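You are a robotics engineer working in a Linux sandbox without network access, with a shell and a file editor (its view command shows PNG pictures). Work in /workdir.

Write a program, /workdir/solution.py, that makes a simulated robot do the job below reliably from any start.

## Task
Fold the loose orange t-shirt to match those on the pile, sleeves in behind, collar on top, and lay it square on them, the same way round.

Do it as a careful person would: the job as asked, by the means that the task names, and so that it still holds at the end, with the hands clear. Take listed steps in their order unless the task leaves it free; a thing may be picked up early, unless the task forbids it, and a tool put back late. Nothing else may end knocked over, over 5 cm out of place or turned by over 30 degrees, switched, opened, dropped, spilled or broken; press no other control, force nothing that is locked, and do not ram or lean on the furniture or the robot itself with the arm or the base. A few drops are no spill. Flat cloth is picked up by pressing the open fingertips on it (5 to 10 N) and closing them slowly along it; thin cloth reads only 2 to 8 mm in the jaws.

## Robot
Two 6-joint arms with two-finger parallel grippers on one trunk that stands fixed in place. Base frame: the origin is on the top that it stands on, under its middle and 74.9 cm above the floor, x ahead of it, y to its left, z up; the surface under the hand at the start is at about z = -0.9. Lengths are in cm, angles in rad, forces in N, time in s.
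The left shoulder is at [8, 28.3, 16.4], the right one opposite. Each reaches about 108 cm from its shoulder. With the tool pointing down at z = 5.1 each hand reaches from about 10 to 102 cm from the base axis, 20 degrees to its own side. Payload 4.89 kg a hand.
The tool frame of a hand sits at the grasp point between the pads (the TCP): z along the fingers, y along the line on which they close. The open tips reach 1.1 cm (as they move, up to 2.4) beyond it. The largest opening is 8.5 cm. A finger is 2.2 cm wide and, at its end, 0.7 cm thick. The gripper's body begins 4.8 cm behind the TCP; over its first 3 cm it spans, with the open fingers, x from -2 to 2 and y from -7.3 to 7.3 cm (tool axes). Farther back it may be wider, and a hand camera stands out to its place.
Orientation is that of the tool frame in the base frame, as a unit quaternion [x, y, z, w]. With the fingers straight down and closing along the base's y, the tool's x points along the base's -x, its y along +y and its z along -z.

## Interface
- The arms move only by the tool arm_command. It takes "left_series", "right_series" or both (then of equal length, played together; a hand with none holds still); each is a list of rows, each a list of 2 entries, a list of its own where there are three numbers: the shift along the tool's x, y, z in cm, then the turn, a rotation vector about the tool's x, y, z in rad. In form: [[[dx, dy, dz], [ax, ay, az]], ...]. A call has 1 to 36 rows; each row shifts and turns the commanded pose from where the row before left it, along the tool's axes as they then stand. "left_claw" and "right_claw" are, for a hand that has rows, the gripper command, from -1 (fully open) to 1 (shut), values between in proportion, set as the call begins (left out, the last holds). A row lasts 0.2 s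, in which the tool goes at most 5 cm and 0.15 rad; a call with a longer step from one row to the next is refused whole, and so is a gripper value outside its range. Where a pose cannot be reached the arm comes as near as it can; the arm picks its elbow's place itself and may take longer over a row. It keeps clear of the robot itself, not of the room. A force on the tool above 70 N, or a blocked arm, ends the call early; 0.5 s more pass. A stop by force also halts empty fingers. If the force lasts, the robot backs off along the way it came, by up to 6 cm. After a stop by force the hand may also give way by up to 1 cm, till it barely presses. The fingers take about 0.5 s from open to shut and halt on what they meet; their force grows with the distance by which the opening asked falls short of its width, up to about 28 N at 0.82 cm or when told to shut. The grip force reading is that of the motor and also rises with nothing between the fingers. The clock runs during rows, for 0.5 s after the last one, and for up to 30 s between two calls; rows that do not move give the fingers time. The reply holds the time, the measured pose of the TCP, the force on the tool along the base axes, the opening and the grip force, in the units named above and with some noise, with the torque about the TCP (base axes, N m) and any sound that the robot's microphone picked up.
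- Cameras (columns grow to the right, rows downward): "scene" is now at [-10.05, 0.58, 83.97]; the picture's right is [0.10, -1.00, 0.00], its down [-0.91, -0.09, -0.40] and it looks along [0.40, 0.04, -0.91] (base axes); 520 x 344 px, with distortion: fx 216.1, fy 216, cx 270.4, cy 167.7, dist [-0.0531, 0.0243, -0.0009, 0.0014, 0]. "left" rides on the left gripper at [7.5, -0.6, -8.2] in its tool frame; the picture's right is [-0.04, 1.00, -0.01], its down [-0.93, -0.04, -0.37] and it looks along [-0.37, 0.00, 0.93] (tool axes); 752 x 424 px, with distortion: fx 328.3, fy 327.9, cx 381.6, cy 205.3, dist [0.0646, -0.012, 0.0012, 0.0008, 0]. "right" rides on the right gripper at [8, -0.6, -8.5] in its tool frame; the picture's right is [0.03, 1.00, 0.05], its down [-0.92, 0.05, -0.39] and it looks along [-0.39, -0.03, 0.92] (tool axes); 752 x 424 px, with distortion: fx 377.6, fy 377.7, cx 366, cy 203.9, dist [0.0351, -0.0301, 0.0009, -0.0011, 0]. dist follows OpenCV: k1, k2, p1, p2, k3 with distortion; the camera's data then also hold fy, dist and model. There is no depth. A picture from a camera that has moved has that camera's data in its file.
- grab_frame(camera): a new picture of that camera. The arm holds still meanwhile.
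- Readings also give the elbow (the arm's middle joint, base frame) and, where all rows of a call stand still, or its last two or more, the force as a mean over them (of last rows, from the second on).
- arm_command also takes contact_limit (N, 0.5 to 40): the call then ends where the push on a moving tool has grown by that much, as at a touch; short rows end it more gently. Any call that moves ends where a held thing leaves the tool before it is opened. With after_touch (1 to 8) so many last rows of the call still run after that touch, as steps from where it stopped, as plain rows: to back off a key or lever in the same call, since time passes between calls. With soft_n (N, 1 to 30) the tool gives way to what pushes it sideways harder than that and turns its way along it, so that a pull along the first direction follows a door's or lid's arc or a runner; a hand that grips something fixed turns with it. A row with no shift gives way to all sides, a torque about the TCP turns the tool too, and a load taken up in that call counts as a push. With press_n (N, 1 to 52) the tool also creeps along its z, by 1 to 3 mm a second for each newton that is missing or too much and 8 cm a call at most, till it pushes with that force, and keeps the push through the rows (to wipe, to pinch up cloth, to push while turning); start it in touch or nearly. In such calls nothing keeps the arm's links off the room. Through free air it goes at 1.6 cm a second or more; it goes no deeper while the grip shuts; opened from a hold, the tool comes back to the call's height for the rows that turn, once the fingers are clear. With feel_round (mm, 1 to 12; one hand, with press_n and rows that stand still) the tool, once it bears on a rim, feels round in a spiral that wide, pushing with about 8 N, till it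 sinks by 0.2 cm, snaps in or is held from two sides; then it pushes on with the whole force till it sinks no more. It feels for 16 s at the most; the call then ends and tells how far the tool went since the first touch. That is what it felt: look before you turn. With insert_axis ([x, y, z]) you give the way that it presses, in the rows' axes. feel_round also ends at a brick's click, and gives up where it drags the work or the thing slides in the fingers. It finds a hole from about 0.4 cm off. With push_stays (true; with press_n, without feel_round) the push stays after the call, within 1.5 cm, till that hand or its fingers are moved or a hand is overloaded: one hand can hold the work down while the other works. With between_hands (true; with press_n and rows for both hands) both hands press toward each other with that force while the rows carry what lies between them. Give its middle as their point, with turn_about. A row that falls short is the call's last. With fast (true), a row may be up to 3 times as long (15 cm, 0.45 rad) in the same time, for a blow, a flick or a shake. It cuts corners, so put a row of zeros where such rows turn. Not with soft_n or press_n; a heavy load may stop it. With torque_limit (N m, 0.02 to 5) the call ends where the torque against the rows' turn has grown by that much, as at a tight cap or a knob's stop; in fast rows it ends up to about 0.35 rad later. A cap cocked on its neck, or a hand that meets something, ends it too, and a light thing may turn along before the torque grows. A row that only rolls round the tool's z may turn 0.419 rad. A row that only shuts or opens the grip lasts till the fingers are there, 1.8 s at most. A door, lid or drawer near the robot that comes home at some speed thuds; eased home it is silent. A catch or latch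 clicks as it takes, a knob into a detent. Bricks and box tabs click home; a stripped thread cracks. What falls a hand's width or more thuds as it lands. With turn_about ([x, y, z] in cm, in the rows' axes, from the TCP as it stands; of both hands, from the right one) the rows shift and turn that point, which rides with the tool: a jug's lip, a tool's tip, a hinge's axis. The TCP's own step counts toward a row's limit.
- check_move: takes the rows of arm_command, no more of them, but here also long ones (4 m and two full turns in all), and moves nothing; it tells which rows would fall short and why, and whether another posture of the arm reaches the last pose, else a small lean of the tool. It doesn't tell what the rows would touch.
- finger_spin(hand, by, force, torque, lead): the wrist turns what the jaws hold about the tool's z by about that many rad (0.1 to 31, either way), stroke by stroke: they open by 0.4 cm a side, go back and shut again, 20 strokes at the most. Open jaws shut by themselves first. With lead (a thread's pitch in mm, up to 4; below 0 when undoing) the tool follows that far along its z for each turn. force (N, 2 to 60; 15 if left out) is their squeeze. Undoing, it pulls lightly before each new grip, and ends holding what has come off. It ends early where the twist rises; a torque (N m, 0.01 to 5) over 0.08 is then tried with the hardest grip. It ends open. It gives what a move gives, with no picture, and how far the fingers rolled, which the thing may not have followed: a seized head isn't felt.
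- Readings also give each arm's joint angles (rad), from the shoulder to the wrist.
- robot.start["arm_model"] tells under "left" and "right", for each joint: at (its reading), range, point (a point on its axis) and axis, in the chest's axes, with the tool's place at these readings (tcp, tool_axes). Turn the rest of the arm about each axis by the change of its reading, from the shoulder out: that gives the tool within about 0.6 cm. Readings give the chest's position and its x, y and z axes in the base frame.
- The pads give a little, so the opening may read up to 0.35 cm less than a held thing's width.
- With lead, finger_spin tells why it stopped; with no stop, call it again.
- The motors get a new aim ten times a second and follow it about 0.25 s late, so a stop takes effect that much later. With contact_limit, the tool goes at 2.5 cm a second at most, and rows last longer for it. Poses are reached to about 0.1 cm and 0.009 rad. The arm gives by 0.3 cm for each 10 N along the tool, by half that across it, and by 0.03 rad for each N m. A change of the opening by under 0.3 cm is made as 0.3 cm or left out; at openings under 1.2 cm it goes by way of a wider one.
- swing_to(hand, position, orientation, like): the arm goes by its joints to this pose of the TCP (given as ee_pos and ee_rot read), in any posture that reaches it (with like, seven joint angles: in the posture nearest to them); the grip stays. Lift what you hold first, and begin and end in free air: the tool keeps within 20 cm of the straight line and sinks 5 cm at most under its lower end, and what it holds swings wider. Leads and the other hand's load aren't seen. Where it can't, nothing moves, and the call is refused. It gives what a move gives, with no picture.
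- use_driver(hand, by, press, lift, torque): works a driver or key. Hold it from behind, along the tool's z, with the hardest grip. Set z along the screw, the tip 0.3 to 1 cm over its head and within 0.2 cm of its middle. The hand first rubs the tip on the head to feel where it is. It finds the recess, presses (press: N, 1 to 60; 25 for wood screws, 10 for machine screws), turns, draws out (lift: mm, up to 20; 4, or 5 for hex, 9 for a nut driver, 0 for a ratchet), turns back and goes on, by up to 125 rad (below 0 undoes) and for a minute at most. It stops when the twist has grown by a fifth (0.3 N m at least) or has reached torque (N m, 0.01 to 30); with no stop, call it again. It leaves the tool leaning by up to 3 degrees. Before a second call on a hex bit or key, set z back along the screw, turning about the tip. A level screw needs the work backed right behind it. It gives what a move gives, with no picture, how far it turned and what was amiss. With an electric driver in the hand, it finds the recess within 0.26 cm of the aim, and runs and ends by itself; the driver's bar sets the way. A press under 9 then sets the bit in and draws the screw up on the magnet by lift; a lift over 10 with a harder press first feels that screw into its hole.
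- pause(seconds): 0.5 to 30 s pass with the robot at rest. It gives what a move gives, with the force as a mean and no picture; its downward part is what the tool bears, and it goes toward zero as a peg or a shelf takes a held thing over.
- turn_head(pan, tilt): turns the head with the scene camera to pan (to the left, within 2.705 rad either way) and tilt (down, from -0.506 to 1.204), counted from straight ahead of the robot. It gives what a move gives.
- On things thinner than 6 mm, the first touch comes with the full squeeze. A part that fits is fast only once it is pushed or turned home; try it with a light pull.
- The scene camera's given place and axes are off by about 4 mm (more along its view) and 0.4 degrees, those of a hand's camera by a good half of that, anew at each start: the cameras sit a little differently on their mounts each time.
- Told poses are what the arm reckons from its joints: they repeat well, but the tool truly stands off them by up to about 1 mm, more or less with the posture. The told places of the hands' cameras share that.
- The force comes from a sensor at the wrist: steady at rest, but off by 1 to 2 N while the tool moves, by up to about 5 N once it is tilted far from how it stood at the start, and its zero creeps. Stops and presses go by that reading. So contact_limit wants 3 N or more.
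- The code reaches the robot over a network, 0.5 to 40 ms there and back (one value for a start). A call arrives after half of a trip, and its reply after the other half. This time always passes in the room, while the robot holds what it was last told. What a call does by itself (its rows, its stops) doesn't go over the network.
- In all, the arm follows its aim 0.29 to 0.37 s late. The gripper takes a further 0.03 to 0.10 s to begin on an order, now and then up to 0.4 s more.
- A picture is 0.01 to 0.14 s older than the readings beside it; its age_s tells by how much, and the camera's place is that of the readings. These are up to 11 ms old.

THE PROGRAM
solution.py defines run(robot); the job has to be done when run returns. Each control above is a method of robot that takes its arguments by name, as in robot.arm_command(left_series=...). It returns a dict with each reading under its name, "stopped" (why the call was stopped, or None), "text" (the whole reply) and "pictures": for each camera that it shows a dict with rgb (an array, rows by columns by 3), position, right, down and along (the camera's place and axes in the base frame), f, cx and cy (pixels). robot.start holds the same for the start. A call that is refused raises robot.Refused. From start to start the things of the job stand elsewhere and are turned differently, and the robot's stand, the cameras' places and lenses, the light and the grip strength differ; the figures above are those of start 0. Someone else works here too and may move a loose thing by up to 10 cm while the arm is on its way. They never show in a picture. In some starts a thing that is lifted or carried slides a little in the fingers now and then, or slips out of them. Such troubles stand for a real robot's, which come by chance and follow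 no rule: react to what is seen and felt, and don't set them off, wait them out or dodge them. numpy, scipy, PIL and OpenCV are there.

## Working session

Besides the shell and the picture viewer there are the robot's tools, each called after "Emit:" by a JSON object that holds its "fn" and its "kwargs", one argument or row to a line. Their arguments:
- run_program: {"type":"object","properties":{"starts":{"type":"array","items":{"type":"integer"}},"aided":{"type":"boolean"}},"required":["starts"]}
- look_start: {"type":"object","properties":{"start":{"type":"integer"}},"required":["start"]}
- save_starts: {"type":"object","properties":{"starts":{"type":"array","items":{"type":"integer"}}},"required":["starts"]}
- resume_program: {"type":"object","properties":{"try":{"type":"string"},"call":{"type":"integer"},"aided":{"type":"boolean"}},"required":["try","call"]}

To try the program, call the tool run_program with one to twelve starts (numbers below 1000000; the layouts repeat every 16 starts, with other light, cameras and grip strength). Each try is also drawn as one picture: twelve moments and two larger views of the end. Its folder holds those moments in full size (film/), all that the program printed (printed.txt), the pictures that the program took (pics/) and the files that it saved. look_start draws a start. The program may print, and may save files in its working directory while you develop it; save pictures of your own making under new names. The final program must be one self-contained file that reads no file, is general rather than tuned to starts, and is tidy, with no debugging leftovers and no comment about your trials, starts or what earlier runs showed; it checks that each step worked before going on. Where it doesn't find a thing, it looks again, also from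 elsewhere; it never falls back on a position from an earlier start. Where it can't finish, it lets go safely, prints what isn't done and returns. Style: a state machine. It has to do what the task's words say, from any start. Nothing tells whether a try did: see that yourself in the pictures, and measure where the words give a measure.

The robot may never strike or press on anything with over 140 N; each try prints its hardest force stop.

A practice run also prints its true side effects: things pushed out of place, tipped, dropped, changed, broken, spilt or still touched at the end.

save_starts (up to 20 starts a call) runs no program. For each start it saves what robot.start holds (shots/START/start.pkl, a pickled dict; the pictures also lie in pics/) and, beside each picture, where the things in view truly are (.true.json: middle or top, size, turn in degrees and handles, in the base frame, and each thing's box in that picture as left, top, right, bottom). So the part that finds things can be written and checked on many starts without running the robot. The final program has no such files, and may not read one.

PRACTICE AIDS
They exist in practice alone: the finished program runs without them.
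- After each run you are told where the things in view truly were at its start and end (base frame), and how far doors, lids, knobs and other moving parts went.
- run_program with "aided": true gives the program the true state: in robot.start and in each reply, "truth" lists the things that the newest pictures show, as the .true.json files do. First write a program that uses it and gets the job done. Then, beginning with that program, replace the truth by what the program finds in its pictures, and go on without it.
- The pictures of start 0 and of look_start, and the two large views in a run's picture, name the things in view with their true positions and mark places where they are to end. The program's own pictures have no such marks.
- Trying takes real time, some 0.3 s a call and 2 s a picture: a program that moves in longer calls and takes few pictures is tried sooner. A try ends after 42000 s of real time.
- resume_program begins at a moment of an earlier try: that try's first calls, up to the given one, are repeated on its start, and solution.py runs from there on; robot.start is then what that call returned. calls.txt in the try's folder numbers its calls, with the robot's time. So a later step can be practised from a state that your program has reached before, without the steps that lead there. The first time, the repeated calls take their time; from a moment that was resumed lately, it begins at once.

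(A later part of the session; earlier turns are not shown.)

```bash
cd /workdir; cat src/c_hands.py src/f_folds.py
```

```text
# ---------------------------------------------------------------- moving the hands

class Trouble(Exception):
    """A step did not work; the job has to take stock before it goes on."""


class Hands:
    """Runs paths of poses on the robot and checks that they were followed."""

    def __init__(self, robot, planner):
        self.robot, self.planner, self.reading = robot, planner, robot.start

    def pose(self, hand):
        pose = pose_from(self.reading[hand + "_ee_pos"], self.reading[hand + "_ee_rot"])
        joints = self.reading[hand + "_joint angles"]
        wound = self.planner.arms[hand].side * (joints[6] - joints[0])
        pose[3] = wound + wrap(pose[3] - wound)
        return pose

    def opening(self, hand):
        return self.reading[hand + "_gripper_width"]

    @staticmethod
    def rows(path):
        rotations = orientation(path)
        inverse = rotations[:-1].inv()
        shifts, turns = inverse.apply(np.diff(path[:, :3], axis=0)), (inverse * rotations[1:]).as_rotvec()
        return np.stack([shifts, turns], 1).tolist()

    def command(self, rows, opening=None, **options):
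        for hand in rows:
            options[hand + "_series"] = rows[hand]
            if opening is not None:
                options[hand + "_claw"] = float(1 - 2 * opening / FULL_OPENING)
        self.reading = self.robot.arm_command(**options)
        if self.reading["stopped"] and "contact_limit" not in options:
            raise Trouble(self.reading["stopped"])

    def stay(self, hands, count, opening=None, **options):
        self.command({hand: np.zeros((count, 2, 3)).tolist() for hand in hands}, opening, **options)

    def follow(self, paths, step=2.5, turn=0.12, opening=None, **options):
        """Goes through the poses of these paths, from where the hands are."""
        fine = subdivided([np.vstack([self.pose(hand), paths[hand]]) for hand in paths], step, turn)
        for first in range(0, len(fine[0]) - 1, 36):
            part = {hand: path[first:first + 37] for hand, path in zip(paths, fine)}
            self.command({hand: self.rows(part[hand]) for hand in part}, opening, **options)
            miss = max(length(self.pose(hand)[:3] - part[hand][-1, :3]) for hand in part)
            if self.reading["stopped"]:
                return
            if miss > 1.5 and not options:
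                raise Trouble("an arm fell short of its path")

    def shift(self, shifts, **options):
        self.follow({hand: self.pose(hand) + np.r_[shift, 0, 0, 0] for hand, shift in shifts.items()},
                    **options)

    def in_reach(self, paths):
        """Asks the robot itself about paths that begin where the hands are."""
        count = len(next(iter(paths.values())))
        picks = np.linspace(0, count - 1, min(count, 37)).round().astype(int)
        try:
            reply = self.robot.check_move(**{hand + "_series": self.rows(paths[hand][picks]) for hand in paths})
        except self.robot.Refused:
            return False
        return "would fall short" not in reply["text"]

    def travel(self, paths, opening=None, laden=None):
        """Goes through free air to where these paths begin, if the way and the paths are in reach."""
        starts = {hand: self.pose(hand) for hand in HANDS}
        paths = {hand: np.atleast_2d(path) for hand, path in paths.items()}
        count = max(map(len, paths.values()))
        routes = self.planner.routes(starts, {hand: paths[hand][0] for hand in paths}, laden)
        for route in itertools.islice(routes, 4):
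            if self.in_reach({hand: np.vstack([route[hand][:-1:2], np.broadcast_to(paths[hand], (count, 6))])
                              for hand in paths}):
                step, turn = (2.5, 0.09) if laden else (4.8, 0.14)
                self.follow({hand: route[hand][2::2] for hand in paths}, step, turn, opening)
                return True
        return False

    def begin(self, options, opening=None, laden=None):
        """Travels to the beginning of the best option that is in reach, and returns that option."""
        for option in ranked(options)[:10]:
            if self.travel(option.paths, opening, laden):
                return option
        raise Trouble("no way to reach the work")

    def touch(self, poses, cloth_top, force=7):
        """Sets the open fingertips on the cloth at these poses and presses them on it."""
        near, low = {}, {}
        for hand, pose in poses.items():
            lean = length(pose[4:])
            tips = finger_reach(self.opening(hand)) * np.cos(lean) + 1.1 * np.sin(lean)
            near[hand], low[hand] = (np.r_[pose[:2] + rise * pose[4:], cloth_top + tips + rise, pose[3:]]
                                     for rise in (2.0, 0.3))
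        self.follow(near)
        self.follow(low, step=0.5, contact_limit=6)
        self.stay(poses, 3, press_n=force)

    def pinch(self, hands):
        """Shuts the pressing fingers along the cloth."""
        self.stay(hands, 1, opening=0, press_n=7)
        self.shift(dict.fromkeys(hands, 0.6 * UP), opening=0)

    def scoop(self, hands, inward):
        """Shuts the pressing fingers on an edge while the inner one stays put, so the shirt isn't dragged."""
        openings = np.linspace(self.opening(next(iter(hands))), 1.3, 6)
        for before, after in zip(openings, openings[1:]):
            step = inward * (before - after) / 2 + UP * (finger_reach(after) - finger_reach(before))
            self.shift(dict.fromkeys(hands, step), opening=after, press_n=6)
        self.shift(dict.fromkeys(hands, 0.5 * UP), opening=0)

    def check_grip(self, hands, least):
        if min(map(self.opening, hands)) < least:
            raise Trouble("the jaws hold too little cloth")


# ---------------------------------------------------------------- the folds

# Each path begins above its grasp, then at it; its last two poses draw the opened fingers clear.
FOLD_LINE = HALF_WIDTH + 0.65
HEM_BITE, PACKET_BITE = 3.6, 4.4
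HANGING_LENGTH = 22.2 - PACKET_BITE
LEANING_GRIPS = grips(leans=(0.0, -0.3, 0.3, -0.5, 0.5))
HEM_GRIPS = grips(leans=(0.0, -0.15, 0.15))
TURN_OVER_GRIPS = grips(leans=(0.0, -0.3, 0.3, -0.5, 0.5), tilts=(0.0, -0.45, 0.45))
LAYING_POSES = 11


def turn_over_paths(shirt, spot, side):
    """Lifts the shirt by a fold line and lays it face down on the spot; the short side falls on its back."""
    start, end = shirt(-side * FOLD_LINE / 2, 21), spot(-28.2 * side, 21)
    phase = np.linspace(0, np.pi, 13)
    bars = [Frame(start + share * (end - start) + height * UP, shirt.yaw + share * (spot.yaw - shirt.yaw))
            for share, height in zip((1 - np.cos(phase)) / 2, 23 + 21 * np.sin(np.minimum(phase, np.pi / 2)))]
    share = np.linspace(0, 1, LAYING_POSES)
    return [np.vstack([shirt.pose(-side * FOLD_LINE, l, [10, 2]),
                       [bar.pose(0, l - 21, 0) for bar in bars],
                       spot.pose(side * (36.2 * share - 28.2), l, 37.8 - 34.8 * share, lean_a=0.5 * side * share),
                       spot.pose(12 * side, l, [5, 14], lean_a=[0.5 * side, 0])]) for l in (40.2, 2.0)]


def side_paths(shirt, side):
    """Takes sleeve and hem corner of the face-down shirt and lays that side over its back."""
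    share = np.linspace(0, 1, 17)[1:]
    paths = []
    for a, l in ((22.7, 33.4), (15.0, 2.0)):
        radius = a - FOLD_LINE
        across = FOLD_LINE + radius * np.cos(np.pi * share) + share
        height = 2.9 + 0.5 * share + 0.75 * (radius - 3) * np.sin(np.pi * share)
        paths.append(np.vstack([shirt.pose(side * a, l, [10, 2]),
                                shirt.pose(side * across, l, height, lean_a=-0.6 * side * share),
                                shirt.pose(side * (across[-1] - 3), l, [5.4, 14], lean_a=[-0.6 * side, 0])]))
    return paths


def hem_paths(shirt):
    """Takes the strip by its hem, the wrists leaning apart, and lays the hem on the shoulders."""
    share = np.linspace(0, 1, 23)[1:]
    end = 44.2 - HEM_BITE
    along = HEM_BITE + (end - HEM_BITE) * (1 - np.cos(np.pi * share)) / 2
    height = 3.2 + 1.3 * share + 12.5 * np.sin(np.pi * share)
    return [np.vstack([shirt.pose(5.9 * side, HEM_BITE / 2 - 0.85, [10, 2], np.pi / 2, 0.3 * side),
                       shirt.pose(5.9 * side, along, height, np.pi / 2, 0.3 * side, 0.5 * share),
                       shirt.pose(5.9 * side, end + 4.5, [6, 14], np.pi / 2, 0.3 * side, [0.5, 0])])
            for side in (-1, 1)]


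def lift_path(packet):
    """Takes the packet by its crease and peels it off the table till it hangs."""
    rise = np.linspace(0, 1, 4)
    return np.vstack([packet.pose(0, CREASE + PACKET_BITE / 2 - 0.85, [10, 2.5], np.pi / 2, lean_l=-0.08),
                      packet.pose(0, CREASE + PACKET_BITE + (HANGING_LENGTH - 2) * np.r_[rise, 1],
                                  3.4 + np.r_[HANGING_LENGTH * rise, HANGING_LENGTH + 8], np.pi / 2)])


def lay_path(pile, tilt):
    """Lays the hanging packet on the pile, collar end first. The last three poses let go of it."""
    def by_lower_finger(l, h, lean, opening):
        reach, half = finger_reach(opening), opening / 2 + 0.7
        return pile.pose(0, l - reach * np.sin(lean) + half * np.cos(lean),
                         PILE.thickness + h + reach * np.cos(lean) + half * np.sin(lean), np.pi / 2, lean_l=-lean)

    clear = 2.9 - 4.2 * np.sin(tilt)
    down = np.linspace((41.6, HANGING_LENGTH + 0.5, 0), (20.25 + PACKET_BITE, max(clear, 1.15), tilt), 7)
    release = [(19.2 + PACKET_BITE + 2.4 * tilt, clear, tilt), (20.0, clear + 0.2, tilt), (19.0, 10, 0)]
    return np.array([by_lower_finger(42.3, HANGING_LENGTH + 3, 0, 0.9)]
                    + [by_lower_finger(*point, 0.9) for point in down]
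                    + [by_lower_finger(*point, 3.5) for point in release])


def lay_options(planner, pile, hand, grip):
    """The ways to lay the packet on the pile for a hand that took it up with this grip."""
    turned = [Grip(1 - grip.half_turn, grip.lean, tilt) for tilt in (0.0, -0.35, 0.35)]
    return ranked(option._replace(score=option.score - 5 * (0.6 - tilt)) for tilt in (0.6, 0.45, 0.3, 0.1)
                  for option in planner.alone(hand, lay_path(pile, tilt), turned, on_pile=True))


def lay_scores(planner, pile):
    """How well each hand and grip can lay the packet on the pile."""
    ways = {choice: lay_options(planner, pile, *choice) for choice in itertools.product(HANDS, LEANING_GRIPS)}
    return {choice: options[0].score for choice, options in ways.items() if options}


def lift_options(planner, packet, scores):
    """The ways to take up the packet from which it can be laid on the pile."""
    return ranked(Option(min(option.score, score), option.paths, (hand, grip))
                  for (hand, grip), score in scores.items()
                  for option in planner.alone(hand, lift_path(packet), [grip]))


def spots(view, free, shirt):
    """Places where the turned shirt lies on the free table, as (score, frame, side), best first."""
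    margin = -view.outside(free)
    middles = np.array([(x, y, shirt.origin[2]) for x in range(24, 69, 4) for y in range(-32, 33, 4)])
    found = []
    for side, turn in itertools.product((-1, 1), np.linspace(-1.6, 1.6, 17)):
        frame = Frame(np.zeros(3), shirt.yaw + turn).moved(l=-22)
        margins = view.at(margin, middles[:, None] + frame(*HALF[-side].edge[::4].T)).min(1)
        found += [(min(least, 4) - 0.5 * abs(turn), Frame(middle + frame.origin, frame.yaw), side)
                  for middle, least in zip(middles, margins) if least > 0]
    return ranked(found)


def turn_over_options(planner, shirt, pile, places):
    """The ways to turn the shirt over onto a spot where all later steps are in reach."""
    scores = lay_scores(planner, pile)
    scores = {choice: score + Planner.AMPLE - max(scores.values()) for choice, score in scores.items()}
    scores = {choice: score for choice, score in scores.items() if score > 2}
    sides = [side for side in (-1, 1)
             if planner.share([path[:3] for path in turn_over_paths(shirt, shirt, side)], TURN_OVER_GRIPS)]
    options, best = [], -np.inf
    for score, spot, side in [place for place in places if place[2] in sides][:1200]:
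        steps = (lambda: planner.share([path[[1, 7, 13, 19, 23, 24]] for path in hem_paths(spot)], HEM_GRIPS),
                 lambda: planner.share([path[[1, 9, 18, 19]] for path in side_paths(spot, -side)], LEANING_GRIPS),
                 lambda: lift_options(planner, spot, scores),
                 lambda: planner.share(turn_over_paths(shirt, spot, side), TURN_OVER_GRIPS))
        for step in steps:
            ways = step() if score > best else []
            if not ways:
                break
            score += ways[0].score - Planner.AMPLE
        else:
            options += [Option(score - rank, way.paths, Sighting(HALF[-side], spot, 0))
                        for rank, way in enumerate(ways[:3])]
            best = max(best, score)
    return ranked(options)
```

```bash
cd /workdir; cat src/g_job.py dev/logger.py
```

```text
# ---------------------------------------------------------------- the job

class Job:
    """The state machine: each state is a method that does one step and returns the next state."""

    MAX_TROUBLES = 8
    MAX_STATES = 40

    def __init__(self, robot):
        self.robot, self.planner = robot, Planner(robot.start)
        self.hands = Hands(robot, self.planner)
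        self.eyes = Eyes(self.hands)
        self.table = 0.0
        self.shirt = self.pile = self.overview = None
        self.left_to_do = "fold the shirt and lay it on the pile"

    def run(self):
        state, troubles = self.survey, 0
        for _ in range(self.MAX_STATES):
            try:
                state = state()
            except (Trouble, self.robot.Refused) as trouble:
                print(f"{state.__name__}: {trouble}")
                troubles += 1
                state = self.let_go if troubles <= self.MAX_TROUBLES else None
            if state is None:
                break
        if self.left_to_do:
            print(f"Not done: {self.left_to_do}.")

    # States

    def survey(self):
        """Finds pile and shirt, and chooses the step that the shirt's shape calls for."""
        pile = None
        for self.overview in self.eyes.overviews():
            if not pile or pile.agreement < 0.6:
                pile = find(self.overview, [PILE], self.table, self.pile)
            if pile.agreement >= 0.6:
                shirt = find(self.overview, STAGES, self.table, self.shirt, pile)
                if shirt.agreement >= 0.6:
                    break
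        else:
            raise Trouble("the pile and a flat or folded shirt are not both to be seen")
        self.pile = self.planner.pile = pile
        self.shirt, _ = self.eyes.measure(shirt)
        if self.shirt.shape is FACE_UP:
            self.table = self.shirt.frame.origin[2]
        self.shirt.frame.origin[2] = self.table
        steps = {FACE_UP: self.turn_over, STRIP: self.fold_hem, PACKET: self.stack}
        return steps.get(self.shirt.shape, self.fold_side)

    def turn_over(self):
        view = table_view(self.overview, self.table)
        free = free_table(view, self.shirt, self.pile, [arm.base for arm in self.planner.arms.values()])
        options = turn_over_options(self.planner, self.shirt.frame, self.pile.frame,
                                    spots(view, free, self.shirt.frame))
        _, paths, result = self.reach_for(options, opening=6)
        self.hands.pinch(HANDS)
        self.hands.follow(part(paths, 2, -LAYING_POSES - 1), step=3)
        self.hands.stay(HANDS, 4)
        self.shirt = result
        self.hands.follow(part(paths, -LAYING_POSES - 1, -2), step=2.6)
        self.release(paths, opening=2.5)
        return self.survey

    def fold_side(self):
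        options = [option for side in self.shirt.shape.open_sides
                   for option in self.planner.share(side_paths(self.shirt.frame, side), LEANING_GRIPS)]
        paths = self.reach_for(options, opening=4).paths
        self.hands.pinch(HANDS)
        self.hands.follow(part(paths, 2, -2), step=2.8)
        self.release(paths, opening=2.5)
        return self.survey

    def fold_hem(self):
        options = self.planner.share(hem_paths(self.shirt.frame), HEM_GRIPS)
        paths = self.reach_for(options, opening=HEM_BITE + 1.7).paths
        self.hands.scoop(HANDS, self.shirt.frame.along)
        self.hands.follow(part(paths, 2, -2), step=2.8)
        self.release(paths, opening=3)
        return self.survey

    def stack(self):
        self.pile = self.planner.pile = self.eyes.measure(self.pile)[0]
        options = lift_options(self.planner, self.shirt.frame, lay_scores(self.planner, self.pile.frame))
        _, paths, (hand, grip) = self.reach_for(options, opening=PACKET_BITE + 1.7)
        self.hands.scoop([hand], self.shirt.frame.along)
        self.hands.follow({hand: paths[hand][2:]}, step=2.1)
        path = self.hands.begin(lay_options(self.planner, self.pile.frame, hand, grip), laden=hand).paths[hand]
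        self.hands.stay([hand], 3)
        if has_moved(self.pile, self.overview, self.eyes.picture("scene", laden=hand)):
            print("pile moved")
        self.hands.follow({hand: path[1:-3]}, step=2.1)
        self.hands.follow({hand: path[-3]}, opening=3.5)
        self.hands.follow({hand: path[-2:]}, step=1.4)
        return self.smooth

    def smooth(self):
        top = self.pile._replace(frame=self.pile.frame.moved(h=2.2))
        top, _ = self.eyes.measure(top)
        pats = self.pile.frame.pose(0, [25.7, 30.7, 36.7, 40.7], PILE.thickness + 6.5)
        _, paths, hand = self.hands.begin([option for hand in HANDS
                                           for option in self.planner.alone(hand, pats, LEANING_GRIPS, True)], 8.4)
        for pose in paths[hand]:
            self.hands.follow({hand: pose})
            self.hands.touch({hand: pose}, self.pile.frame.origin[2] + PILE.thickness + 1.8, force=6)
            self.hands.follow({hand: pose})
        return self.inspect

    def inspect(self):
        top = self.pile._replace(frame=self.pile.frame.moved(h=2.2))
        top, _ = self.eyes.measure(top)
        next(self.eyes.overviews())
        self.left_to_do = None

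    def let_go(self):
        return None

    # Steps that the states share

    def reach_for(self, options, opening):
        """Sets the fingers on the shirt for the best option in reach, and makes sure that it still lies there."""
        option = self.hands.begin(options, opening)
        self.hands.touch({hand: path[1] for hand, path in option.paths.items() if path.ndim == 2},
                         self.table + self.shirt.shape.thickness / 2)
        if has_moved(self.shirt, self.overview, self.eyes.picture("scene")):
            print("the shirt has been moved")
        return option

    def release(self, paths, opening):
        self.hands.stay(paths, 1, opening)
        self.hands.follow(part(paths, -2, None), step=1.7)


def part(paths, first, last):
    return {hand: path[first:last] for hand, path in paths.items()}


def run(robot):
    Job(robot).run()


# ---- development logging
import time as _time, pickle as _pickle, traceback as _tb
_T0=_time.time();_REC=[]
def _log(*a):
    with open('log.txt','a') as f: print('[%4.0f]'%(_time.time()-_T0),*a,file=f)
def _rec(**k): _REC.append(k);_pickle.dump(_REC,open('rec.pkl','wb'))
def _name(s): return [k for k,v in {**globals(),'HALF-':HALF[-1],'HALF+':HALF[1]}.items() if v is s][0]
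class _Proxy:
    def __init__(s,r): s.r=r;s.start=r.start;s.Refused=r.Refused;s.n=0
    def __getattr__(s,name):
        def call(**k):
            s.n+=1;r=getattr(s.r,name)(**k)
            if name=='arm_command':
                _log(s.n,'t=%.0f'%r['t'],{a:(len(b) if 'series' in a else round(b,2)) for a,b in k.items()},(r['stopped'] or '')[:70],*['| %s %s F%s w%s'%(h[0],r[h+'_ee_pos'],r[h+'_force'],r[h+'_gripper_width']) for h in HANDS if h+'_series' in k], r['text'].split('head pan')[1].split('\n',1)[-1][:200].replace('\n',' '))
            if name=='check_move' and 'would fall short' in r['text']: _log(s.n,'CHECK',r['text'][:400].replace('\n',' '))
            if name=='grab_frame':
                _log(s.n,'pic',k['camera']);_rec(kind='pic',n=s.n,cam=k['camera'],truth=r.get('truth'))
            return r
        return call
def _wrap(cls,name,after):
    f=getattr(cls,name)
    @functools.wraps(f)
    def g(s,*a,**k):
        if after is None: _log('STATE',name)
        r=f(s,*a,**k)
        if after: after(s,r,*a)
        return r
    setattr(cls,name,g)
def _seen(tag,t):
    _log(tag,_name(t.shape),t.frame(*t.shape.middle).round(1),round(np.degrees(t.frame.yaw)),'agree %.2f'%t.agreement)
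    _rec(kind=tag,shape=_name(t.shape),o=t.frame.origin.copy(),yaw=t.frame.yaw,agree=t.agreement)
for _n in [n for n in vars(Job) if callable(getattr(Job,n)) and n not in('__init__','run')]: _wrap(Job,_n,None)
_wrap(Eyes,'measure',lambda s,r,*a:_seen('MEASURE',r[0]))
_wrap(Hands,'begin',lambda s,r,*a:_log('BEGIN %.1f'%r.score,{h:np.atleast_2d(p)[[0,-1],3:].round(1).tolist() for h,p in r.paths.items() if p.ndim==2}))
for _n in ('pinch','scoop'): _wrap(Hands,_n,lambda s,r,hs,*a:_log('GRIP',[(s.opening(h),round(float(s.pose(h)[2]),2)) for h in hs]))
_find=find
def find(*a,**k):
    r=_find(*a,**k);_seen('FIND',r);return r
def run(robot):
    try: Job(_Proxy(robot)).run()
    except Exception: _log('CRASH',_tb.format_exc());print('crash')
```

```bash
cd /workdir; cat src/d_vision.py src/e_eyes.py
```

```text
# ---------------------------------------------------------------- the shirt's pattern

# Places on the shirt as (across from its middle, along from its hem).
HALF_WIDTH, CREASE = 8.85, 22.3
COLLAR = [(6.6, 43.8), (5.3, 44.9), (2.7, 43.8), (0, 43.5)]
OPEN_SIDE = [(16.65, 0), (16.65, 26.2), (20.3, 24.8), (26, 33.8), (14.5, 40.8), *COLLAR]
SHUT_SIDE = [(HALF_WIDTH, 0), (HALF_WIDTH, 42.8), *COLLAR]
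PACKET_SIDE = [(HALF_WIDTH, CREASE), (HALF_WIDTH, 42.8), *COLLAR]
PILE_SIDE = [(7.6, 23.4), (8.3, 24.5), (HALF_WIDTH, 34), (HALF_WIDTH, 42.8), *COLLAR]
PRINT = np.array([(7.1, 22.1), (2.5, 30.3), (1.7, 32), (0, 32.8), (-1.8, 32), (-2.5, 30.3), (-1.7, 28.5),
                  (0.6, 27.9), (-0.7, 25.7), (-2.9, 28.9), (-7.1, 22.1)])


def filled(size, corners):
    image = np.zeros(size, np.uint8)
    return cv2.fillPoly(image, [np.round(corners * 16).astype(np.int32)], 1, shift=4) > 0


class Shape:
    """How the shirt looks from above at one stage of the job."""

    def __init__(self, left, right, thickness, face_up=False):
        self.outline = np.vstack([right, np.multiply(left, (-1, 1))[::-1]])
        self.low, self.high = self.outline.min(0), self.outline.max(0)
        self.middle = (self.low + self.high) / 2
        self.thickness, self.face_up = thickness, face_up
        self.open_sides = [side for side, half in ((-1, left), (1, right)) if half is OPEN_SIDE]
        cloth, logo = (filled((700, 700), (corners + (35, 5)) * 10) for corners in (self.outline, PRINT))
        contours, _ = cv2.findContours(np.uint8(cloth & ~(logo & face_up)), cv2.RETR_LIST, cv2.CHAIN_APPROX_NONE)
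        self.edge = np.vstack(contours)[::5, 0] / 10 - (35, 5)

    def stencil(self, turn, cell):
        """Weights round the middle: for orange on the cloth, against it on the print and round a pile."""
        radius = int(38 / cell)
        rotation = Rotation.from_euler("z", turn).as_matrix()[:2, :2]
        cloth, logo = (filled((2 * radius + 1,) * 2, (corners - self.middle) @ rotation.T / cell + radius)
                       for corners in (self.outline, PRINT))
        weights = cloth * np.where(logo & self.face_up, -3.0, 1.0)
        if self is PILE:
            weights -= 0.6 * (abs(ndimage.distance_transform_edt(~cloth) * cell - 5.5) < 1.5)
        return weights * cell ** 2


FACE_UP = Shape(OPEN_SIDE, OPEN_SIDE, 0.6, face_up=True)
FACE_DOWN = Shape(OPEN_SIDE, OPEN_SIDE, 0.6)
HALF = {-1: Shape(OPEN_SIDE, SHUT_SIDE, 0.8), 1: Shape(SHUT_SIDE, OPEN_SIDE, 0.8)}  # by the open side
STRIP = Shape(SHUT_SIDE, SHUT_SIDE, 1.0)
PACKET = Shape(PACKET_SIDE, PACKET_SIDE, 2.0)
PILE = Shape(PILE_SIDE, PILE_SIDE, 5.4, face_up=True)
STAGES = [FACE_UP, FACE_DOWN, HALF[-1], HALF[1], STRIP, PACKET]


# ---------------------------------------------------------------- reading pictures

Sighting = namedtuple("Sighting", "shape frame agreement")


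def project(picture, points):
    """Columns and rows of points in a picture; far outside it for points that it can't show."""
    rays = points - picture["position"]
    depth = np.maximum(rays @ picture["along"], 1e-3)
    x, y = rays @ picture["right"] / depth, rays @ picture["down"] / depth
    k1, k2, p1, p2, k3 = picture.get("dist", np.zeros(5))
    r2 = x * x + y * y
    radial = 1 + r2 * (k1 + r2 * (k2 + r2 * k3))
    column = picture["cx"] + picture["f"] * (x * radial + 2 * p1 * x * y + p2 * (r2 + 2 * x * x))
    row = picture["cy"] + picture.get("fy", picture["f"]) * (y * radial + 2 * p2 * x * y + p1 * (r2 + 2 * y * y))
    return [np.where(r2 < 2.6, pixel, -99).astype(np.float32) for pixel in (column, row)]


def largest(mask):
    labels, _ = ndimage.label(mask)
    return mask & (labels == np.bincount(labels[mask], minlength=1).argmax())


class View:
    """A picture laid flat on the level of a frame, as a grid of square cells."""

    def __init__(self, picture, frame, low, high, cell):
        self.picture, self.frame, self.low, self.cell = picture, frame, np.array(low), cell
        self.a, self.l = np.meshgrid(*(np.arange(start, end, cell) for start, end in zip(low, high)))
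        self.points = frame(self.a, self.l)
        self.rgb = cv2.remap(np.float32(picture["rgb"]) + 1, *project(picture, self.points), cv2.INTER_LINEAR)
        red, green, blue = np.moveaxis(self.rgb, -1, 0)
        self.orange = (green < 0.74 * red) & (blue < 0.62 * red) & (red > 35)

    @classmethod
    def of(cls, picture, shape, frame, margin, cell=0.2):
        return cls(picture, frame.moved(h=shape.thickness), shape.low - margin, shape.high + margin, cell)

    def seen(self):
        """The cells that lie in the picture with no part of the robot before them."""
        rays = self.points - self.picture["position"]
        rays /= length(rays)[..., None]
        seen = ndimage.binary_erosion(self.rgb[..., 0] > 0, border_value=1)
        for ball in self.picture["robot"]:
            offset = ball[:3] - self.picture["position"]
            if length(offset) > 20:
                seen &= rays @ offset < np.sqrt(offset @ offset - (ball[3] + 1) ** 2)
        return seen

    def cells(self, points):
        """The columns and rows of the grid in which these points show."""
        eye, local = self.frame.local(np.array(self.picture["position"])), self.frame.local(points)
        return ((eye + (local - eye) * eye[2] / (eye[2] - local[..., 2:]))[..., :2] - self.low) / self.cell

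    def at(self, values, points):
        columns, rows = np.moveaxis(self.cells(points), -1, 0)
        return ndimage.map_coordinates(values, [rows, columns], order=1, mode="nearest")

    def outside(self, mask):
        """How far each cell lies outside a mask; negative inside it."""
        distance = ndimage.distance_transform_edt
        return np.where(mask, 0.5 - distance(mask), distance(~mask) - 0.5) * self.cell

    def covered_by(self, thing):
        """The cells that show the top or the sides of a sighted thing."""
        corners = np.vstack([thing.frame(*thing.shape.outline.T, h) for h in (0, thing.shape.thickness)])
        return filled(self.a.shape, cv2.convexHull(np.float32(self.cells(corners)))[:, 0])


def match(view, shapes, yaws, near, ignored=False):
    """The shape and its frame that cover the most orange and the least else, with its middle in near."""
    votes = np.where(view.orange, 1.0, -1.0) * (view.seen & ~np.asarray(ignored))
    found = []
    for shape, yaw in itertools.product(shapes, yaws):
        stencil = shape.stencil(yaw - view.frame.yaw, view.cell)
        scores = cv2.filter2D(votes, -1, stencil, borderType=cv2.BORDER_CONSTANT)[near]
        frame = Frame(view.points[near][scores.argmax()], yaw).moved(*-shape.middle)
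        found.append((scores.max(), shape, frame))
    return max(found, key=lambda entry: entry[0])[1:]


def fit(picture, shape, frame):
    """Slides and turns a shape's edges onto those in a picture; tells what share of them agrees."""
    view = View.of(picture, shape, frame, 8)
    distance = ndimage.gaussian_filter(view.outside(view.orange), 1)
    edge = shape.edge[view.at(view.outside(view.seen), view.frame(*shape.edge.T)) < -1]
    if len(edge) < 0.45 * len(shape.edge):
        return Sighting(shape, frame, 0.0)

    def misses(change):
        return view.at(distance, view.frame.moved(*change[:2], turn=change[2] / 30)(*edge.T))

    change = np.zeros(3)
    for scale in (1.5, 0.4):
        change = least_squares(misses, change, loss="cauchy", f_scale=scale).x
    return Sighting(shape, frame.moved(*change[:2], turn=change[2] / 30), np.mean(abs(misses(change)) < 1.2))


def stereo_rise(pictures, shape, frame):
    """How much higher than supposed a shape lies: the level on which two pictures agree best."""
    def detail(picture, rise):
        grey = np.log(View.of(picture, shape, frame.moved(h=rise), 2).rgb + 8)
        return ndimage.gaussian_filter(grey, (1, 1, 0)) - ndimage.gaussian_filter(grey, (3, 3, 0))

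    first, second = (View.of(picture, shape, frame, 2) for picture in pictures)
    cloth = filled(first.a.shape, first.cells(first.frame(*shape.outline.T)))
    used = (first.outside(cloth) < 0.5) & (first.outside(first.seen & second.seen) < -3)
    rises, likeness = np.arange(-3, 3.01, 0.1), []
    for rise in rises:
        one, other = (np.tanh(30 * detail(picture, rise)[used]) for picture in pictures)
        likeness.append((one * other).sum())
    return rises[np.argmax(ndimage.gaussian_filter1d(likeness, 1.5))]


def free_table(view, shirt, pile, bases):
    """The cells of the table top on which the shirt may be laid."""
    cloth = view.covered_by(shirt)
    colour = np.log(ndimage.gaussian_filter(view.rgb, (1, 1, 0)) + 1)
    ring = (abs(view.outside(cloth) - 3) < 1.5) & view.seen & ~view.orange
    change = colour - np.median(colour[ring], axis=0)
    shade = change.mean(-1)
    bare = (length(change - shade[..., None]) < 0.075) & (abs(shade + 0.15) < 0.5) & view.seen
    own = view.outside(filled(view.a.shape, view.cells(shirt.frame(*shirt.shape.outline.T)))) < 2
    top = ndimage.binary_opening(bare | own, iterations=3)
    top &= largest(top | (view.outside(view.covered_by(pile)) < 4))
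    hull = filled(top.shape, cv2.convexHull(np.float32(np.argwhere(top)[:, ::-1]).copy())[:, 0])
    free = hull & (view.outside(top | ~view.seen | view.covered_by(pile)) < 1)
    free &= view.outside(filled(top.shape, view.cells(pile.frame(*PILE.outline.T)))) > 1.5
    for base in bases:
        free &= abs(view.points - base)[..., :2].max(-1) > 11
    return free & (length(view.points[..., :2]) > 8)


# ---------------------------------------------------------------- looking

Mount = namedtuple("Mount", "place lean spread rows")


def camera_mount(start, hand):
    """A hand camera's place on the tool and its window above the fingertips."""
    picture = start["pictures"][hand]
    inverse = Rotation.from_quat(start[hand + "_ee_rot"]).inv()
    place = inverse.apply(np.subtract(picture["position"], start[hand + "_ee_pos"]))
    along = inverse.apply(picture["along"])
    pitch = np.arctan2(-along[0], along[2])
    top, bottom = pitch - np.arctan(picture["cy"] / picture["f"]), np.arctan2(place[0] - 1.4, 1.3 - place[2])
    spread = np.array([0.85 * picture["cx"] / picture["f"], np.tan((bottom - top) / 2)])
    return Mount(place, (top + bottom) / 2, spread, int(picture["cy"] + picture["f"] * np.tan(bottom - pitch)))


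class Eyes:
    """Finds things with the scene camera and measures them with a hand camera."""

    def __init__(self, hands):
        self.hands, self.robot, self.planner = hands, hands.robot, hands.planner
        self.mounts = {hand: camera_mount(self.robot.start, hand) for hand in HANDS}

    def picture(self, camera, laden=None):
        """A picture, with the balls of all that may stand before the table."""
        picture = dict(self.robot.grab_frame(camera=camera)["pictures"][camera])
        if camera in self.mounts:
            picture["rgb"] = picture["rgb"][:self.mounts[camera].rows]
        balls = [np.c_[arm.posture(self.hands.pose(hand)[None])[0][0], Arm.RADII]
                 for hand, arm in self.planner.arms.items()]
        if laden:
            balls.append(np.c_[hanging(self.hands.pose(laden)), np.full(9, 6.5)])
        picture["robot"] = np.vstack([Arm.MAST, *balls])
        return picture

    def overviews(self):
        """Yields scene pictures, each with the head or the arms placed differently."""
        for posture, pan in itertools.product((self.planner.raised, self.planner.aside), (0, -1.0, 1.0)):
            goals = {hand: posture(hand) for hand in HANDS}
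            if pan == 0 and not self.hands.travel(goals, FULL_OPENING):
                for hand in HANDS + HANDS[:1]:
                    self.hands.travel({hand: goals[hand]}, FULL_OPENING)
            self.robot.turn_head(pan=pan, tilt=1.2)
            yield self.picture("scene")

    def measure(self, thing):
        """Looks straight down on a sighted thing from two places; returns its sighting and a picture."""
        shape, options = thing.shape, []
        corners = thing.frame(*shape.outline.T, shape.thickness)
        for (hand, mount), turn in itertools.product(self.mounts.items(), np.arange(12) * np.pi / 6):
            frame = thing.frame.moved(*shape.middle, shape.thickness, turn)
            needed = ((abs(frame.local(corners)[:, :2]).max(0) + (8, 3.5)) / mount.spread).max()
            for height in {min(needed, 64), min(needed, 54)}:
                path = frame.pose([-8, 0], 0, height, lean_l=mount.lean)
                path[:, :3] -= orientation(path).apply(mount.place)
                for option in self.planner.alone(hand, path, [Grip()]):
                    twist = abs(self.planner.arms[hand].polar(option.paths[hand][0])[3])
                    options.append(option._replace(score=option.score - (2 * needed - height) / 5 - twist / 4))
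        _, paths, hand = self.hands.begin(options, FULL_OPENING)
        pictures = []
        for pose in paths[hand]:
            self.hands.follow({hand: [pose, pose]})
            pictures.append(self.picture(hand))
        rise = stereo_rise(pictures, shape, thing.frame)
        return fit(pictures[1], shape, thing.frame.moved(h=rise)), pictures[1]


def table_view(picture, height, cell=0.8):
    return View(picture, Frame(height * UP, 0), (-95, -45), (95, 105), cell)


def find(picture, shapes, table, expected=None, pile=None):
    """The one of these shapes that a scene picture shows best, anywhere or round an expected sighting."""
    level = np.mean([shape.thickness for shape in shapes])
    view = table_view(picture, table + level)
    middle, radius, yaws = np.zeros(3), 88, np.arange(0, 2 * np.pi, 0.1)
    if expected:
        middle, radius = expected.frame(*expected.shape.middle), 26
        yaws = expected.frame.yaw + np.arange(-0.6, 0.61, 0.075)
    near = length((view.points - middle)[..., :2]) < radius
    shape, frame = match(view, shapes, yaws, near, view.covered_by(pile) if pile else False)
    return fit(picture, shape, frame.moved(h=-level))


def has_moved(thing, before, now):
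    """Whether the orange round a thing differs between two scene pictures."""
    old, new = (View.of(picture, thing.shape, thing.frame, 6, cell=0.4) for picture in (before, now))
    changed = ndimage.binary_opening((old.orange ^ new.orange) & old.seen & new.seen, np.ones((3, 3)))
    return changed.sum() * old.cell ** 2 > 10
```

```bash
cd /workdir; for f in ed.py stages.py final.py detail.py hang.py util.py mont.py fake2.py tp.py mk.py; do echo "=== $f"; cat dev/$f; done; ls runs | tail -20; ls runs/015_*0 | head
```

```text
=== ed.py
def sub(p,a,b,cnt=1):
    s=open(p).read();assert a in s,(p,a);open(p,'w').write(s.replace(a,b) if cnt==0 else s.replace(a,b,cnt))
def between(p,a,z,b):
    s=open(p).read();i=s.index(a);j=s.index(z,i+1) if z else len(s);open(p,'w').write(s[:i]+b+s[j:])
=== stages.py
"""stages.py RUN [starts]: orthophotos of each measured stage"""
import sys,glob,os;sys.path.insert(0,'dev')
from util import *
run=sys.argv[1];S=sys.argv[2:] or sorted((d.split('start')[1] for d in glob.glob(f'runs/{run}_start*')),key=int)
def stages(d):
    R=pickle.load(open(d+'/rec.pkl','rb'));out=[];k=0
    F=sorted(glob.glob(d+'/pics/*.png'))[3:]
    for r in R:
        if r['kind']=='pic': k+=1;T=r['truth']
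        if r['kind']=='MEASURE': out.append((r,F[k-2:k],T))
    return out
if __name__=='__main__':
  rows=[];s=6
  for st in S:
    d=f'runs/{run}_start{st}';ims=[];Q=None;small=[]
    for r,fs,T in stages(d):
        p=load(fs[-1]);n=r['shape']
        if n.startswith('HALF'): ims.append(local(p,r['o'],r['yaw'],r['o'][2]+.8,(-27,12) if n=='HALF-' else (-12,27),(-4,50),s))
        if n=='STRIP': ims.append(local(p,r['o'],r['yaw'],r['o'][2]+1,(-12,12),(-4,50),s))
        if n=='PACKET': small.append(local(p,r['o'],r['yaw'],r['o'][2]+2,(-13,13),(20,47),s))
        if n=='PILE':
            if Q is None: Q=r
            else: small.append(local(p,Q['o'],Q['yaw'],Q['o'][2]+7.3,(-13,13),(20,47),s))
    small=(small[:1]+small[-1:]+[np.zeros((27*s,26*s,3),'u1')]*2)[:2]
    im=np.hstack(ims+[np.vstack(small)]);W=np.zeros((54*s,90*s,3),'u1');W[:,:min(im.shape[1],90*s)]=im[:,:90*s]
    cv2.putText(W,str(st),(20,300),0,.8,(255,255,255),2);rows.append(W)
  rows+=[rows[0]*0]*(-len(rows)%3)
  cv2.imwrite('/tmp/m.png',np.vstack([np.hstack(rows[i:i+3]) for i in range(0,len(rows),3)])[...,::-1])
=== final.py
"""final.py RUN [starts]: last look at the stack, with the pile outline and a height map"""
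import sys;sys.path.insert(0,'dev')
from stages import *
half=[(7.6,23.4),(8.3,24.5),(8.85,34),(8.85,42.8),(6.6,43.8),(5.3,44.9),(2.7,43.8),(0,43.5)]
O=np.vstack([half,np.multiply(half,(-1,1))[::-1]]);rows=[];s=10
which=int(os.environ.get('W',-1))
for st in S:
    P=[x for x in stages(f'runs/{run}_start{st}') if x[0]['shape'] in('PILE','STACK')]
    if len(P)<2: continue
    Q=P[0][0];r,fs,T=P[which];ps=[load(f) for f in fs];z=Q['o'][2]+5.4
    h,c,im=hmap(ps,Q['o'],Q['yaw'],np.arange(z-1.5,z+5,.15),(-13,13),(20,48),s=s)
    im=local(ps[1],Q['o'],Q['yaw'],z+1.3,(-13,13),(20,48),s,g=False);im=np.uint8(np.clip(im*(190/np.median(im[90:190,50:210,0])),0,255))
    H=hcol(h,z-1,z+4.5)
    for x in (im,H): cv2.polylines(x,[np.int32(np.c_[O[:,0]+13,48-O[:,1]]*s)],True,(255,255,255))
    cv2.putText(im,str(st),(3,20),0,.7,(255,255,255),2);rows.append(np.hstack([im,H]))
    v=np.array([np.cos(Q['yaw']),np.sin(Q['yaw']),0]);A=np.array([[v[1],-v[0],0],v,[0,0,1]]);L=lambda p:((np.array(p)-Q['o'])@A.T-[0,0,5.4]).round(1).tolist()
    t=[t for t in T or [] if t['name']=='orange t-shirt']
    if t: t=t[0];print(st,'top %.1f'%(t['top_z']-z),'centre',L(t['centre']),'neck',L(t['neck']),'corners',[c[:2] for c in L(t['corners'])])
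rows+=[rows[0]*0]*(-len(rows)%3)
cv2.imwrite('/tmp/f.png',np.vstack([np.hstack(rows[i:i+3]) for i in range(0,len(rows),3)])[...,::-1])
=== detail.py
"""detail.py RUN [starts]: strip, packet, laid, patted, with heights"""
import sys;sys.path.insert(0,'dev')
from stages import *
rows=[];s=8
def norm(im): return np.uint8(np.clip(im*(185/np.percentile(im[...,0],75)),0,255))
for st in S:
    cols=[];Q=None;z0=None;tops=[]
    for r,fs,T in stages(f'runs/{run}_start{st}'):
        ps=[load(f) for f in fs];n=r['shape']
        if z0 is None: z0=r['o'][2]
        if n=='PILE' and Q is None: Q=r;continue
        if n not in('STRIP','PACKET','PILE','STACK'): continue
        F,z=(Q,Q['o'][2]+5.4) if n in('PILE','STACK') else (r,z0)
        tops+=[round(t['top_z']-z,1) for t in T or [] if t['name']=='orange t-shirt']
        l=(-4,50) if n=='STRIP' else (20,47)
        h,c,_=hmap(ps,F['o'],F['yaw'],np.arange(z-1,z+5,.15),(-12,12),l,s=s,sig=.6)
        im=norm(local(ps[1],F['o'],F['yaw'],z+(.8 if n=='STRIP' else 1.5),(-12,12),l,s));H=hcol(h,z-.5,z+4.5)
        cols.append(np.hstack([im,H]) if n=='STRIP' else np.vstack([im,H]))
    im=np.hstack(cols);W=np.zeros((54*s,120*s,3),'u1');W[:,:min(im.shape[1],120*s)]=im[:,:120*s]
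    cv2.putText(W,str(st),(20,420),0,.8,(255,255,255),2);rows.append(W);print(st,*tops)
rows+=[rows[0]*0]*(-len(rows)%2)
cv2.imwrite('/tmp/m.png',np.vstack([np.hstack(rows[i:i+2]) for i in range(0,len(rows),2)])[...,::-1])
=== hang.py
import sys,re;sys.path.insert(0,'dev')
from stages import *
ims=[]
for st in S:
    d=f'runs/{run}_start{st}';R=pickle.load(open(d+'/rec.pkl','rb'));F=sorted(glob.glob(d+'/pics/*.png'))[3:];k=0;Q=None
    for r in R:
        if r['kind']=='MEASURE' and r['shape']=='PILE' and Q is None: Q=r
        if r['kind']!='pic': continue
        k+=1;t=[t for t in r['truth'] or [] if t['name']=='orange t-shirt']
        if t and t[0]['top_z']>20 and Q:
            t=t[0];v=np.array([np.cos(Q['yaw']),np.sin(Q['yaw']),0]);A=np.array([[v[1],-v[0],0],v,[0,0,1]]);L=lambda p:str(((np.array(p)-Q['o'])@A.T-[0,0,5.4]).round(1).tolist()).replace(' ','')
            print(st,'top %.1f'%(t['top_z']-Q['o'][2]-5.4),'neck',L(t['neck']),'hem,sleeves',L(t['own_corners']));break
=== util.py
import numpy as np, cv2, json, pickle
from PIL import Image
def load(path):
    d=json.load(open(path[:-4]+'.json'))
    d={k:(np.array(v) if isinstance(v,list) else v) for k,v in d.items()}
    d['rgb']=np.array(Image.open(path).convert('RGB'));return d
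def project(p,P):
    P=np.asarray(P,float)-p['position']
    z=P@p['along'];x=P@p['right']/z;y=P@p['down']/z
    k1,k2,p1,p2,k3=p['dist'];r=x*x+y*y;g=1+k1*r+k2*r*r+k3*r**3
    u=p['f']*(x*g+2*p1*x*y+p2*(r+2*x*x))+p['cx'];v=p['fy']*(y*g+p1*(r+2*y*y)+2*p2*x*y)+p['cy']
    bad=(z<1)|(r>2.6)
    return np.where(bad,-99,u),np.where(bad,-99,v)
def top(p,z,x0=-15,x1=85,y0=-65,y1=65,s=8):
    X,Y=np.meshgrid(np.arange(x1,x0,-1/s),np.arange(y1,y0,-1/s),indexing='ij')
    u,v=project(p,np.stack([X,Y,X*0+z],-1))
    return cv2.remap(p['rgb'],u.astype('f4'),v.astype('f4'),cv2.INTER_CUBIC)
def grid(im,x0=-15,x1=85,y0=-65,y1=65,s=8,step=10):
    im=im.copy()
    for x in range(int(np.ceil(x0/step))*step,int(x1)+1,step):
        r=int((x1-x)*s);im[r:r+1,::4]=255;cv2.putText(im,str(x),(0,r),0,.4,(255,255,0))
    for y in range(int(np.ceil(y0/step))*step,int(y1)+1,step):
        c=int((y1-y)*s);im[::4,c:c+1]=255;cv2.putText(im,str(y),(c,10),0,.4,(255,255,0))
    return im
def local(p,o,yaw,z,a=(-30,30),l=(-5,50),s=14,step=5,g=True):
    v=np.array([np.cos(yaw),np.sin(yaw)]);u=np.array([v[1],-v[0]])
    L,A=np.meshgrid(np.arange(l[1],l[0],-1/s),np.arange(a[0],a[1],1/s),indexing='ij')
    P=np.stack([o[0]+A*u[0]+L*v[0],o[1]+A*u[1]+L*v[1],A*0+z],-1)
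    U,V=project(p,P);im=cv2.remap(p['rgb'],U.astype('f4'),V.astype('f4'),cv2.INTER_CUBIC)
    if g:
      for x in range(int(np.ceil(l[0]/step))*step+step,int(l[1])+1,step):
        r=int((l[1]-x)*s);im[r:r+1,::5]=255;cv2.putText(im,str(x),(0,r),0,.4,(255,255,0))
      for y in range(int(np.ceil(a[0]/step))*step,int(a[1]),step):
        c=int((y-a[0])*s);im[::5,c:c+1]=255;cv2.putText(im,str(y),(c,10),0,.4,(255,255,0))
    return im
def hmap(ps,o,yaw,zs,a=(-15,15),l=(-15,15),s=9,sig=.7):
    sc=[];ims=[]
    for z in zs:
        f=[]
        for p in ps:
            im=local(p,o,yaw,z,a,l,s,g=False);g=np.log(im.astype('f4').mean(2)+8)
            g=cv2.GaussianBlur(g,(0,0),.09*s)-cv2.GaussianBlur(g,(0,0),.45*s)
            f.append(g/np.sqrt(cv2.GaussianBlur(g*g,(0,0),.5*s)+1e-6))
        sc.append(cv2.GaussianBlur(f[0]*f[1],(0,0),sig*s));ims.append(im)
    sc=np.array(sc);k=sc.argmax(0)
    k=cv2.medianBlur(k.astype('u1'),9).astype(int)
    return np.asarray(zs)[k],np.take_along_axis(sc,k[None],0)[0],np.take_along_axis(np.array(ims),k[None,...,None],0)[0]
def hcol(h,lo,hi): return cv2.applyColorMap(np.clip((h-lo)/(hi-lo)*255,0,255).astype('u1'),cv2.COLORMAP_TURBO)[...,::-1].copy()
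=== mont.py
import sys,glob
from PIL import Image,ImageDraw
out=sys.argv[1];cols=int(sys.argv[2]);w=int(sys.argv[3]);fs=sys.argv[4:]
ims=[Image.open(f).convert('RGB') for f in fs]
h=max(int(i.height*w/i.width) for i in ims[:1])
W=Image.new('RGB',(cols*w,h*((len(ims)+cols-1)//cols)))
for k,(i,f) in enumerate(zip(ims,fs)):
    s=min(w/i.width,h/i.height);i=i.resize((int(i.width*s),int(i.height*s)),Image.LANCZOS)
    ImageDraw.Draw(i).text((3,3),f.split('/')[1]+' '+f.split('/')[-1][:-4],fill=(255,255,0))
    W.paste(i,(w*(k%cols),h*(k//cols)))
W.save(out)
=== fake2.py
"""kinematic fake robot that renders the ideal shapes"""
import sys,pickle,json,os,numpy as np,cv2
sys.path.insert(0,'/workdir');sys.path.insert(0,'/workdir/dev')
os.makedirs('/tmp/fake',exist_ok=True);os.chdir('/tmp/fake');os.system('rm -f log.txt')
import solution as S
from scipy.spatial.transform import Rotation as Rot
class Fake:
    class Refused(Exception): pass
    def __init__(s,k):
        s.start=pickle.load(open(f'/workdir/shots/{k}/start.pkl','rb'));s.s=dict(s.start,stopped=None,text='head pan\n')
        s.scene,a,b=pickle.load(open('/tmp/R.pkl','rb'))[k];s.shape,s.F,s.Q=S.FACE_UP,S.Frame(*a),S.Frame(*b);s.P=S.Planner(s.start)
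        s.w={h:0. for h in S.HANDS}
    def check_move(s,**k): return dict(text='ok')
    def turn_head(s,**k): return dict(s.s)
    def arm_command(s,**k):
        for h in S.HANDS:
            if h+'_series' not in k: continue
            assert 0<len(k[h+'_series'])<=36
            p=np.array(s.s[h+'_ee_pos']);R=Rot.from_quat(s.s[h+'_ee_rot'])
            for d,a in k[h+'_series']:
                assert np.linalg.norm(d)<=5.001 and np.linalg.norm(a)<=.15,(d,a)
                p=p+R.apply(d);R=R*Rot.from_rotvec(a);s.w[h]+=S.wrap(S.pose_from(p,R.as_quat())[3]-s.w[h])
            s.s[h+'_ee_pos']=p.round(2).tolist();s.s[h+'_ee_rot']=R.as_quat().tolist();s.s[h+'_joint angles']=[0]*6+[s.w[h]*s.P.arms[h].side]
            if h+'_claw' in k: assert -1<=k[h+'_claw']<=1;s.s[h+'_gripper_width']=max(.9,(1-k[h+'_claw'])*4.25)
            n=len(k[h+'_series'])
        s.s['t']+=n*.2+.5
        return dict(s.s)
    def grab_frame(s,camera):
        p=dict(s.scene if camera=='scene' else s.start['pictures'][camera])
        if camera!='scene':
            R=Rot.from_quat(s.s[camera+'_ee_rot'])*Rot.from_quat(s.start[camera+'_ee_rot']).inv()
            p['position']=s.s[camera+'_ee_pos']+R.apply(np.subtract(p['position'],s.start[camera+'_ee_pos']))
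            for k in('right','down','along'): p[k]=R.apply(p[k])
        im=np.zeros_like(p['rgb']);im[:]=(110,130,150)
        for sh,F in ((S.PILE,s.Q),(s.shape,s.F)):
            if sh is s.shape is S.PILE and F is s.Q: continue
            for poly,c in [(sh.outline,(180,90,40))]+[(S.PRINT,(60,60,80))]*sh.face_up:
                cv2.fillPoly(im,[np.int32(np.stack(S.project(p,F(*poly.T,sh.thickness)),1)*16)],c,cv2.LINE_AA,4)
        p['rgb']=im;return dict(s.s,pictures={camera:p})
r=Fake(int(sys.argv[1]))
def after(name,f):
    g=getattr(S.Job,name)
    def h(s):
        x=g(s);f(s);return x
    h.__name__=name;setattr(S.Job,name,h)
def put(sh,F): r.shape,r.F=sh,F
after('turn_over',lambda j:put(j.shirt.shape,j.shirt.frame));after('fold_side',lambda j:put(S.STRIP,r.F));after('fold_hem',lambda j:put(S.PACKET,r.F));after('stack',lambda j:put(S.PILE,r.Q.moved(h=2.2)))
S.run(r);print('t',r.s['t'])
=== tp.py
import sys,glob,time,os;sys.path.insert(0,'dev');sys.path.insert(0,'/tmp')
os.system('cat src/[a-f]*.py > /tmp/sol.py')
from util import load,pickle
from sol import *
R=pickle.load(open('/tmp/R.pkl','rb'));out=[]
for s,(p,a,b) in R.items():
    st=pickle.load(open(f'shots/{s}/start.pkl','rb'));P=Planner(st)
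    shirt=Sighting(FACE_UP,Frame(*a),1);pile=P.pile=Sighting(PILE,Frame(*b),1)
    v=table_view(p,0);free=free_table(v,shirt,pile,[a.base for a in P.arms.values()])
    t=time.time();pl=spots(v,free,shirt.frame);o=turn_over_options(P,shirt.frame,pile.frame,pl)
    lays=lay_scores(P,pile.frame);k=max(lays,key=lays.get)
    print(s,len(pl),'%.1fs'%(time.time()-t),k[0],tuple(k[1]),round(lays[k],1),'tilt',length(lay_options(P,pile.frame,*k)[0].paths[k[0]][7,4:]).round(2),end=' ')
    im=np.uint8(np.clip(v.rgb,0,255));im=cv2.resize(im,None,fx=2,fy=2)
    if o:
        sc,paths,d=o[0];S=d.frame;side=-d.shape.open_sides[0]
        print('score %.1f side %d'%(sc,side),[round(float(x[0][0]),1) if x else None for x in (P.share(turn_over_paths(shirt.frame,S,side),TURN_OVER_GRIPS),P.share(side_paths(S,-side),LEANING_GRIPS),P.share(hem_paths(S),HEM_GRIPS),lift_options(P,S,lays))],end='')
        cv2.polylines(im,[np.int32(v.cells(S(*HALF[-side].outline.T))*2)],True,(255,255,255))
        for h,c in (('left',(0,255,0)),('right',(255,0,255))): cv2.polylines(im,[np.int32(v.cells(paths[h][:,:3]*[1,1,0])*2)],False,c)
    print(flush=True);out.append(im[::-1])
cv2.imwrite('/tmp/m.png',np.vstack([np.hstack(out[i:i+4]) for i in (0,4,8)])[...,::-1])
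=== mk.py
import sys,glob,pickle
K={}
for f in glob.glob('shots/*/start.pkl'):
    d=pickle.load(open(f,'rb'));K[d['pictures']['scene']['f'],d['pictures']['scene']['cx']]=int(f.split('/')[1])
s=open('dev/base.py').read()+f'\nKEY={K}\n'+'''
def which(robot):
    p=robot.start.get('pictures',{}).get('scene') or robot.grab_frame(camera='scene')['pictures']['scene']
    return KEY.get((p['f'],p['cx']))
'''
for f in sys.argv[1:]: s+=open(f).read()
open('solution.py','w').write(s)
014_start12
014_start13
014_start14
014_start15
014_start3
014_start4
014_start6
014_start7
015_start0
015_start1
015_start10
015_start11
015_start13
015_start15
015_start2
015_start3
015_start4
015_start6
015_start7
015_start8
runs/015_start0:
calls.txt
film
film.png
log.txt
pics
printed.txt
rec.pkl
solution.py
```

```bash
cd /workdir; python dev/stages.py 015 2 4 7 10; python dev/final.py 015
```

```text
1 top 4.8 centre [-0.5, 35.3, 1.7] neck [0.5, 43.2, 0.3] corners [[5.2, 47.4], [-11.4, 39.3], [-7.5, 25.4], [9.8, 28.5]]
2 top 4.0 centre [0.0, 34.1, 1.9] neck [-1.0, 45.2, 1.3] corners [[-8.2, 45.0], [-6.1, 23.5], [8.7, 25.6], [5.6, 46.0]]
4 top 4.5 centre [-1.0, 32.0, 1.7] neck [1.3, 42.9, 2.6] corners [[-7.0, 41.8], [-8.0, 22.8], [8.3, 25.3], [4.1, 42.5]]
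6 top 4.3 centre [0.3, 32.8, 1.9] neck [-0.7, 44.5, 1.6] corners [[-8.1, 43.7], [-8.4, 24.2], [8.6, 23.6], [7.0, 44.2]]
7 top 4.9 centre [-0.7, 33.2, 1.9] neck [-1.0, 43.9, 1.5] corners [[7.2, 44.9], [-8.1, 44.1], [-8.7, 24.3], [7.2, 23.7]]
8 top 5.4 centre [-0.6, 36.3, 2.3] neck [-5.9, 41.9, 1.4] corners [[-6.7, 48.5], [-9.0, 27.4], [7.0, 26.6], [10.6, 40.2]]
10 top 4.7 centre [-0.7, 32.8, 2.0] neck [-1.3, 43.4, 1.0] corners [[-9.1, 42.0], [-6.9, 22.4], [8.3, 23.9], [6.1, 44.4]]
11 top 4.3 centre [-0.4, 33.2, 2.2] neck [0.3, 44.8, 2.2] corners [[-5.0, 46.2], [-9.0, 24.3], [8.7, 24.6], [7.6, 43.7]]
13 top 4.1 centre [0.4, 31.6, 1.5] neck [0.6, 41.6, 0.6] corners [[6.9, 42.3], [-7.1, 41.7], [-7.7, 23.2], [8.0, 22.2]]
15 top 3.9 centre [0.5, 32.8, 1.8] neck [1.3, 42.0, 0.8] corners [[-4.8, 44.6], [-8.4, 24.4], [8.1, 22.8], [7.3, 44.3]]
```

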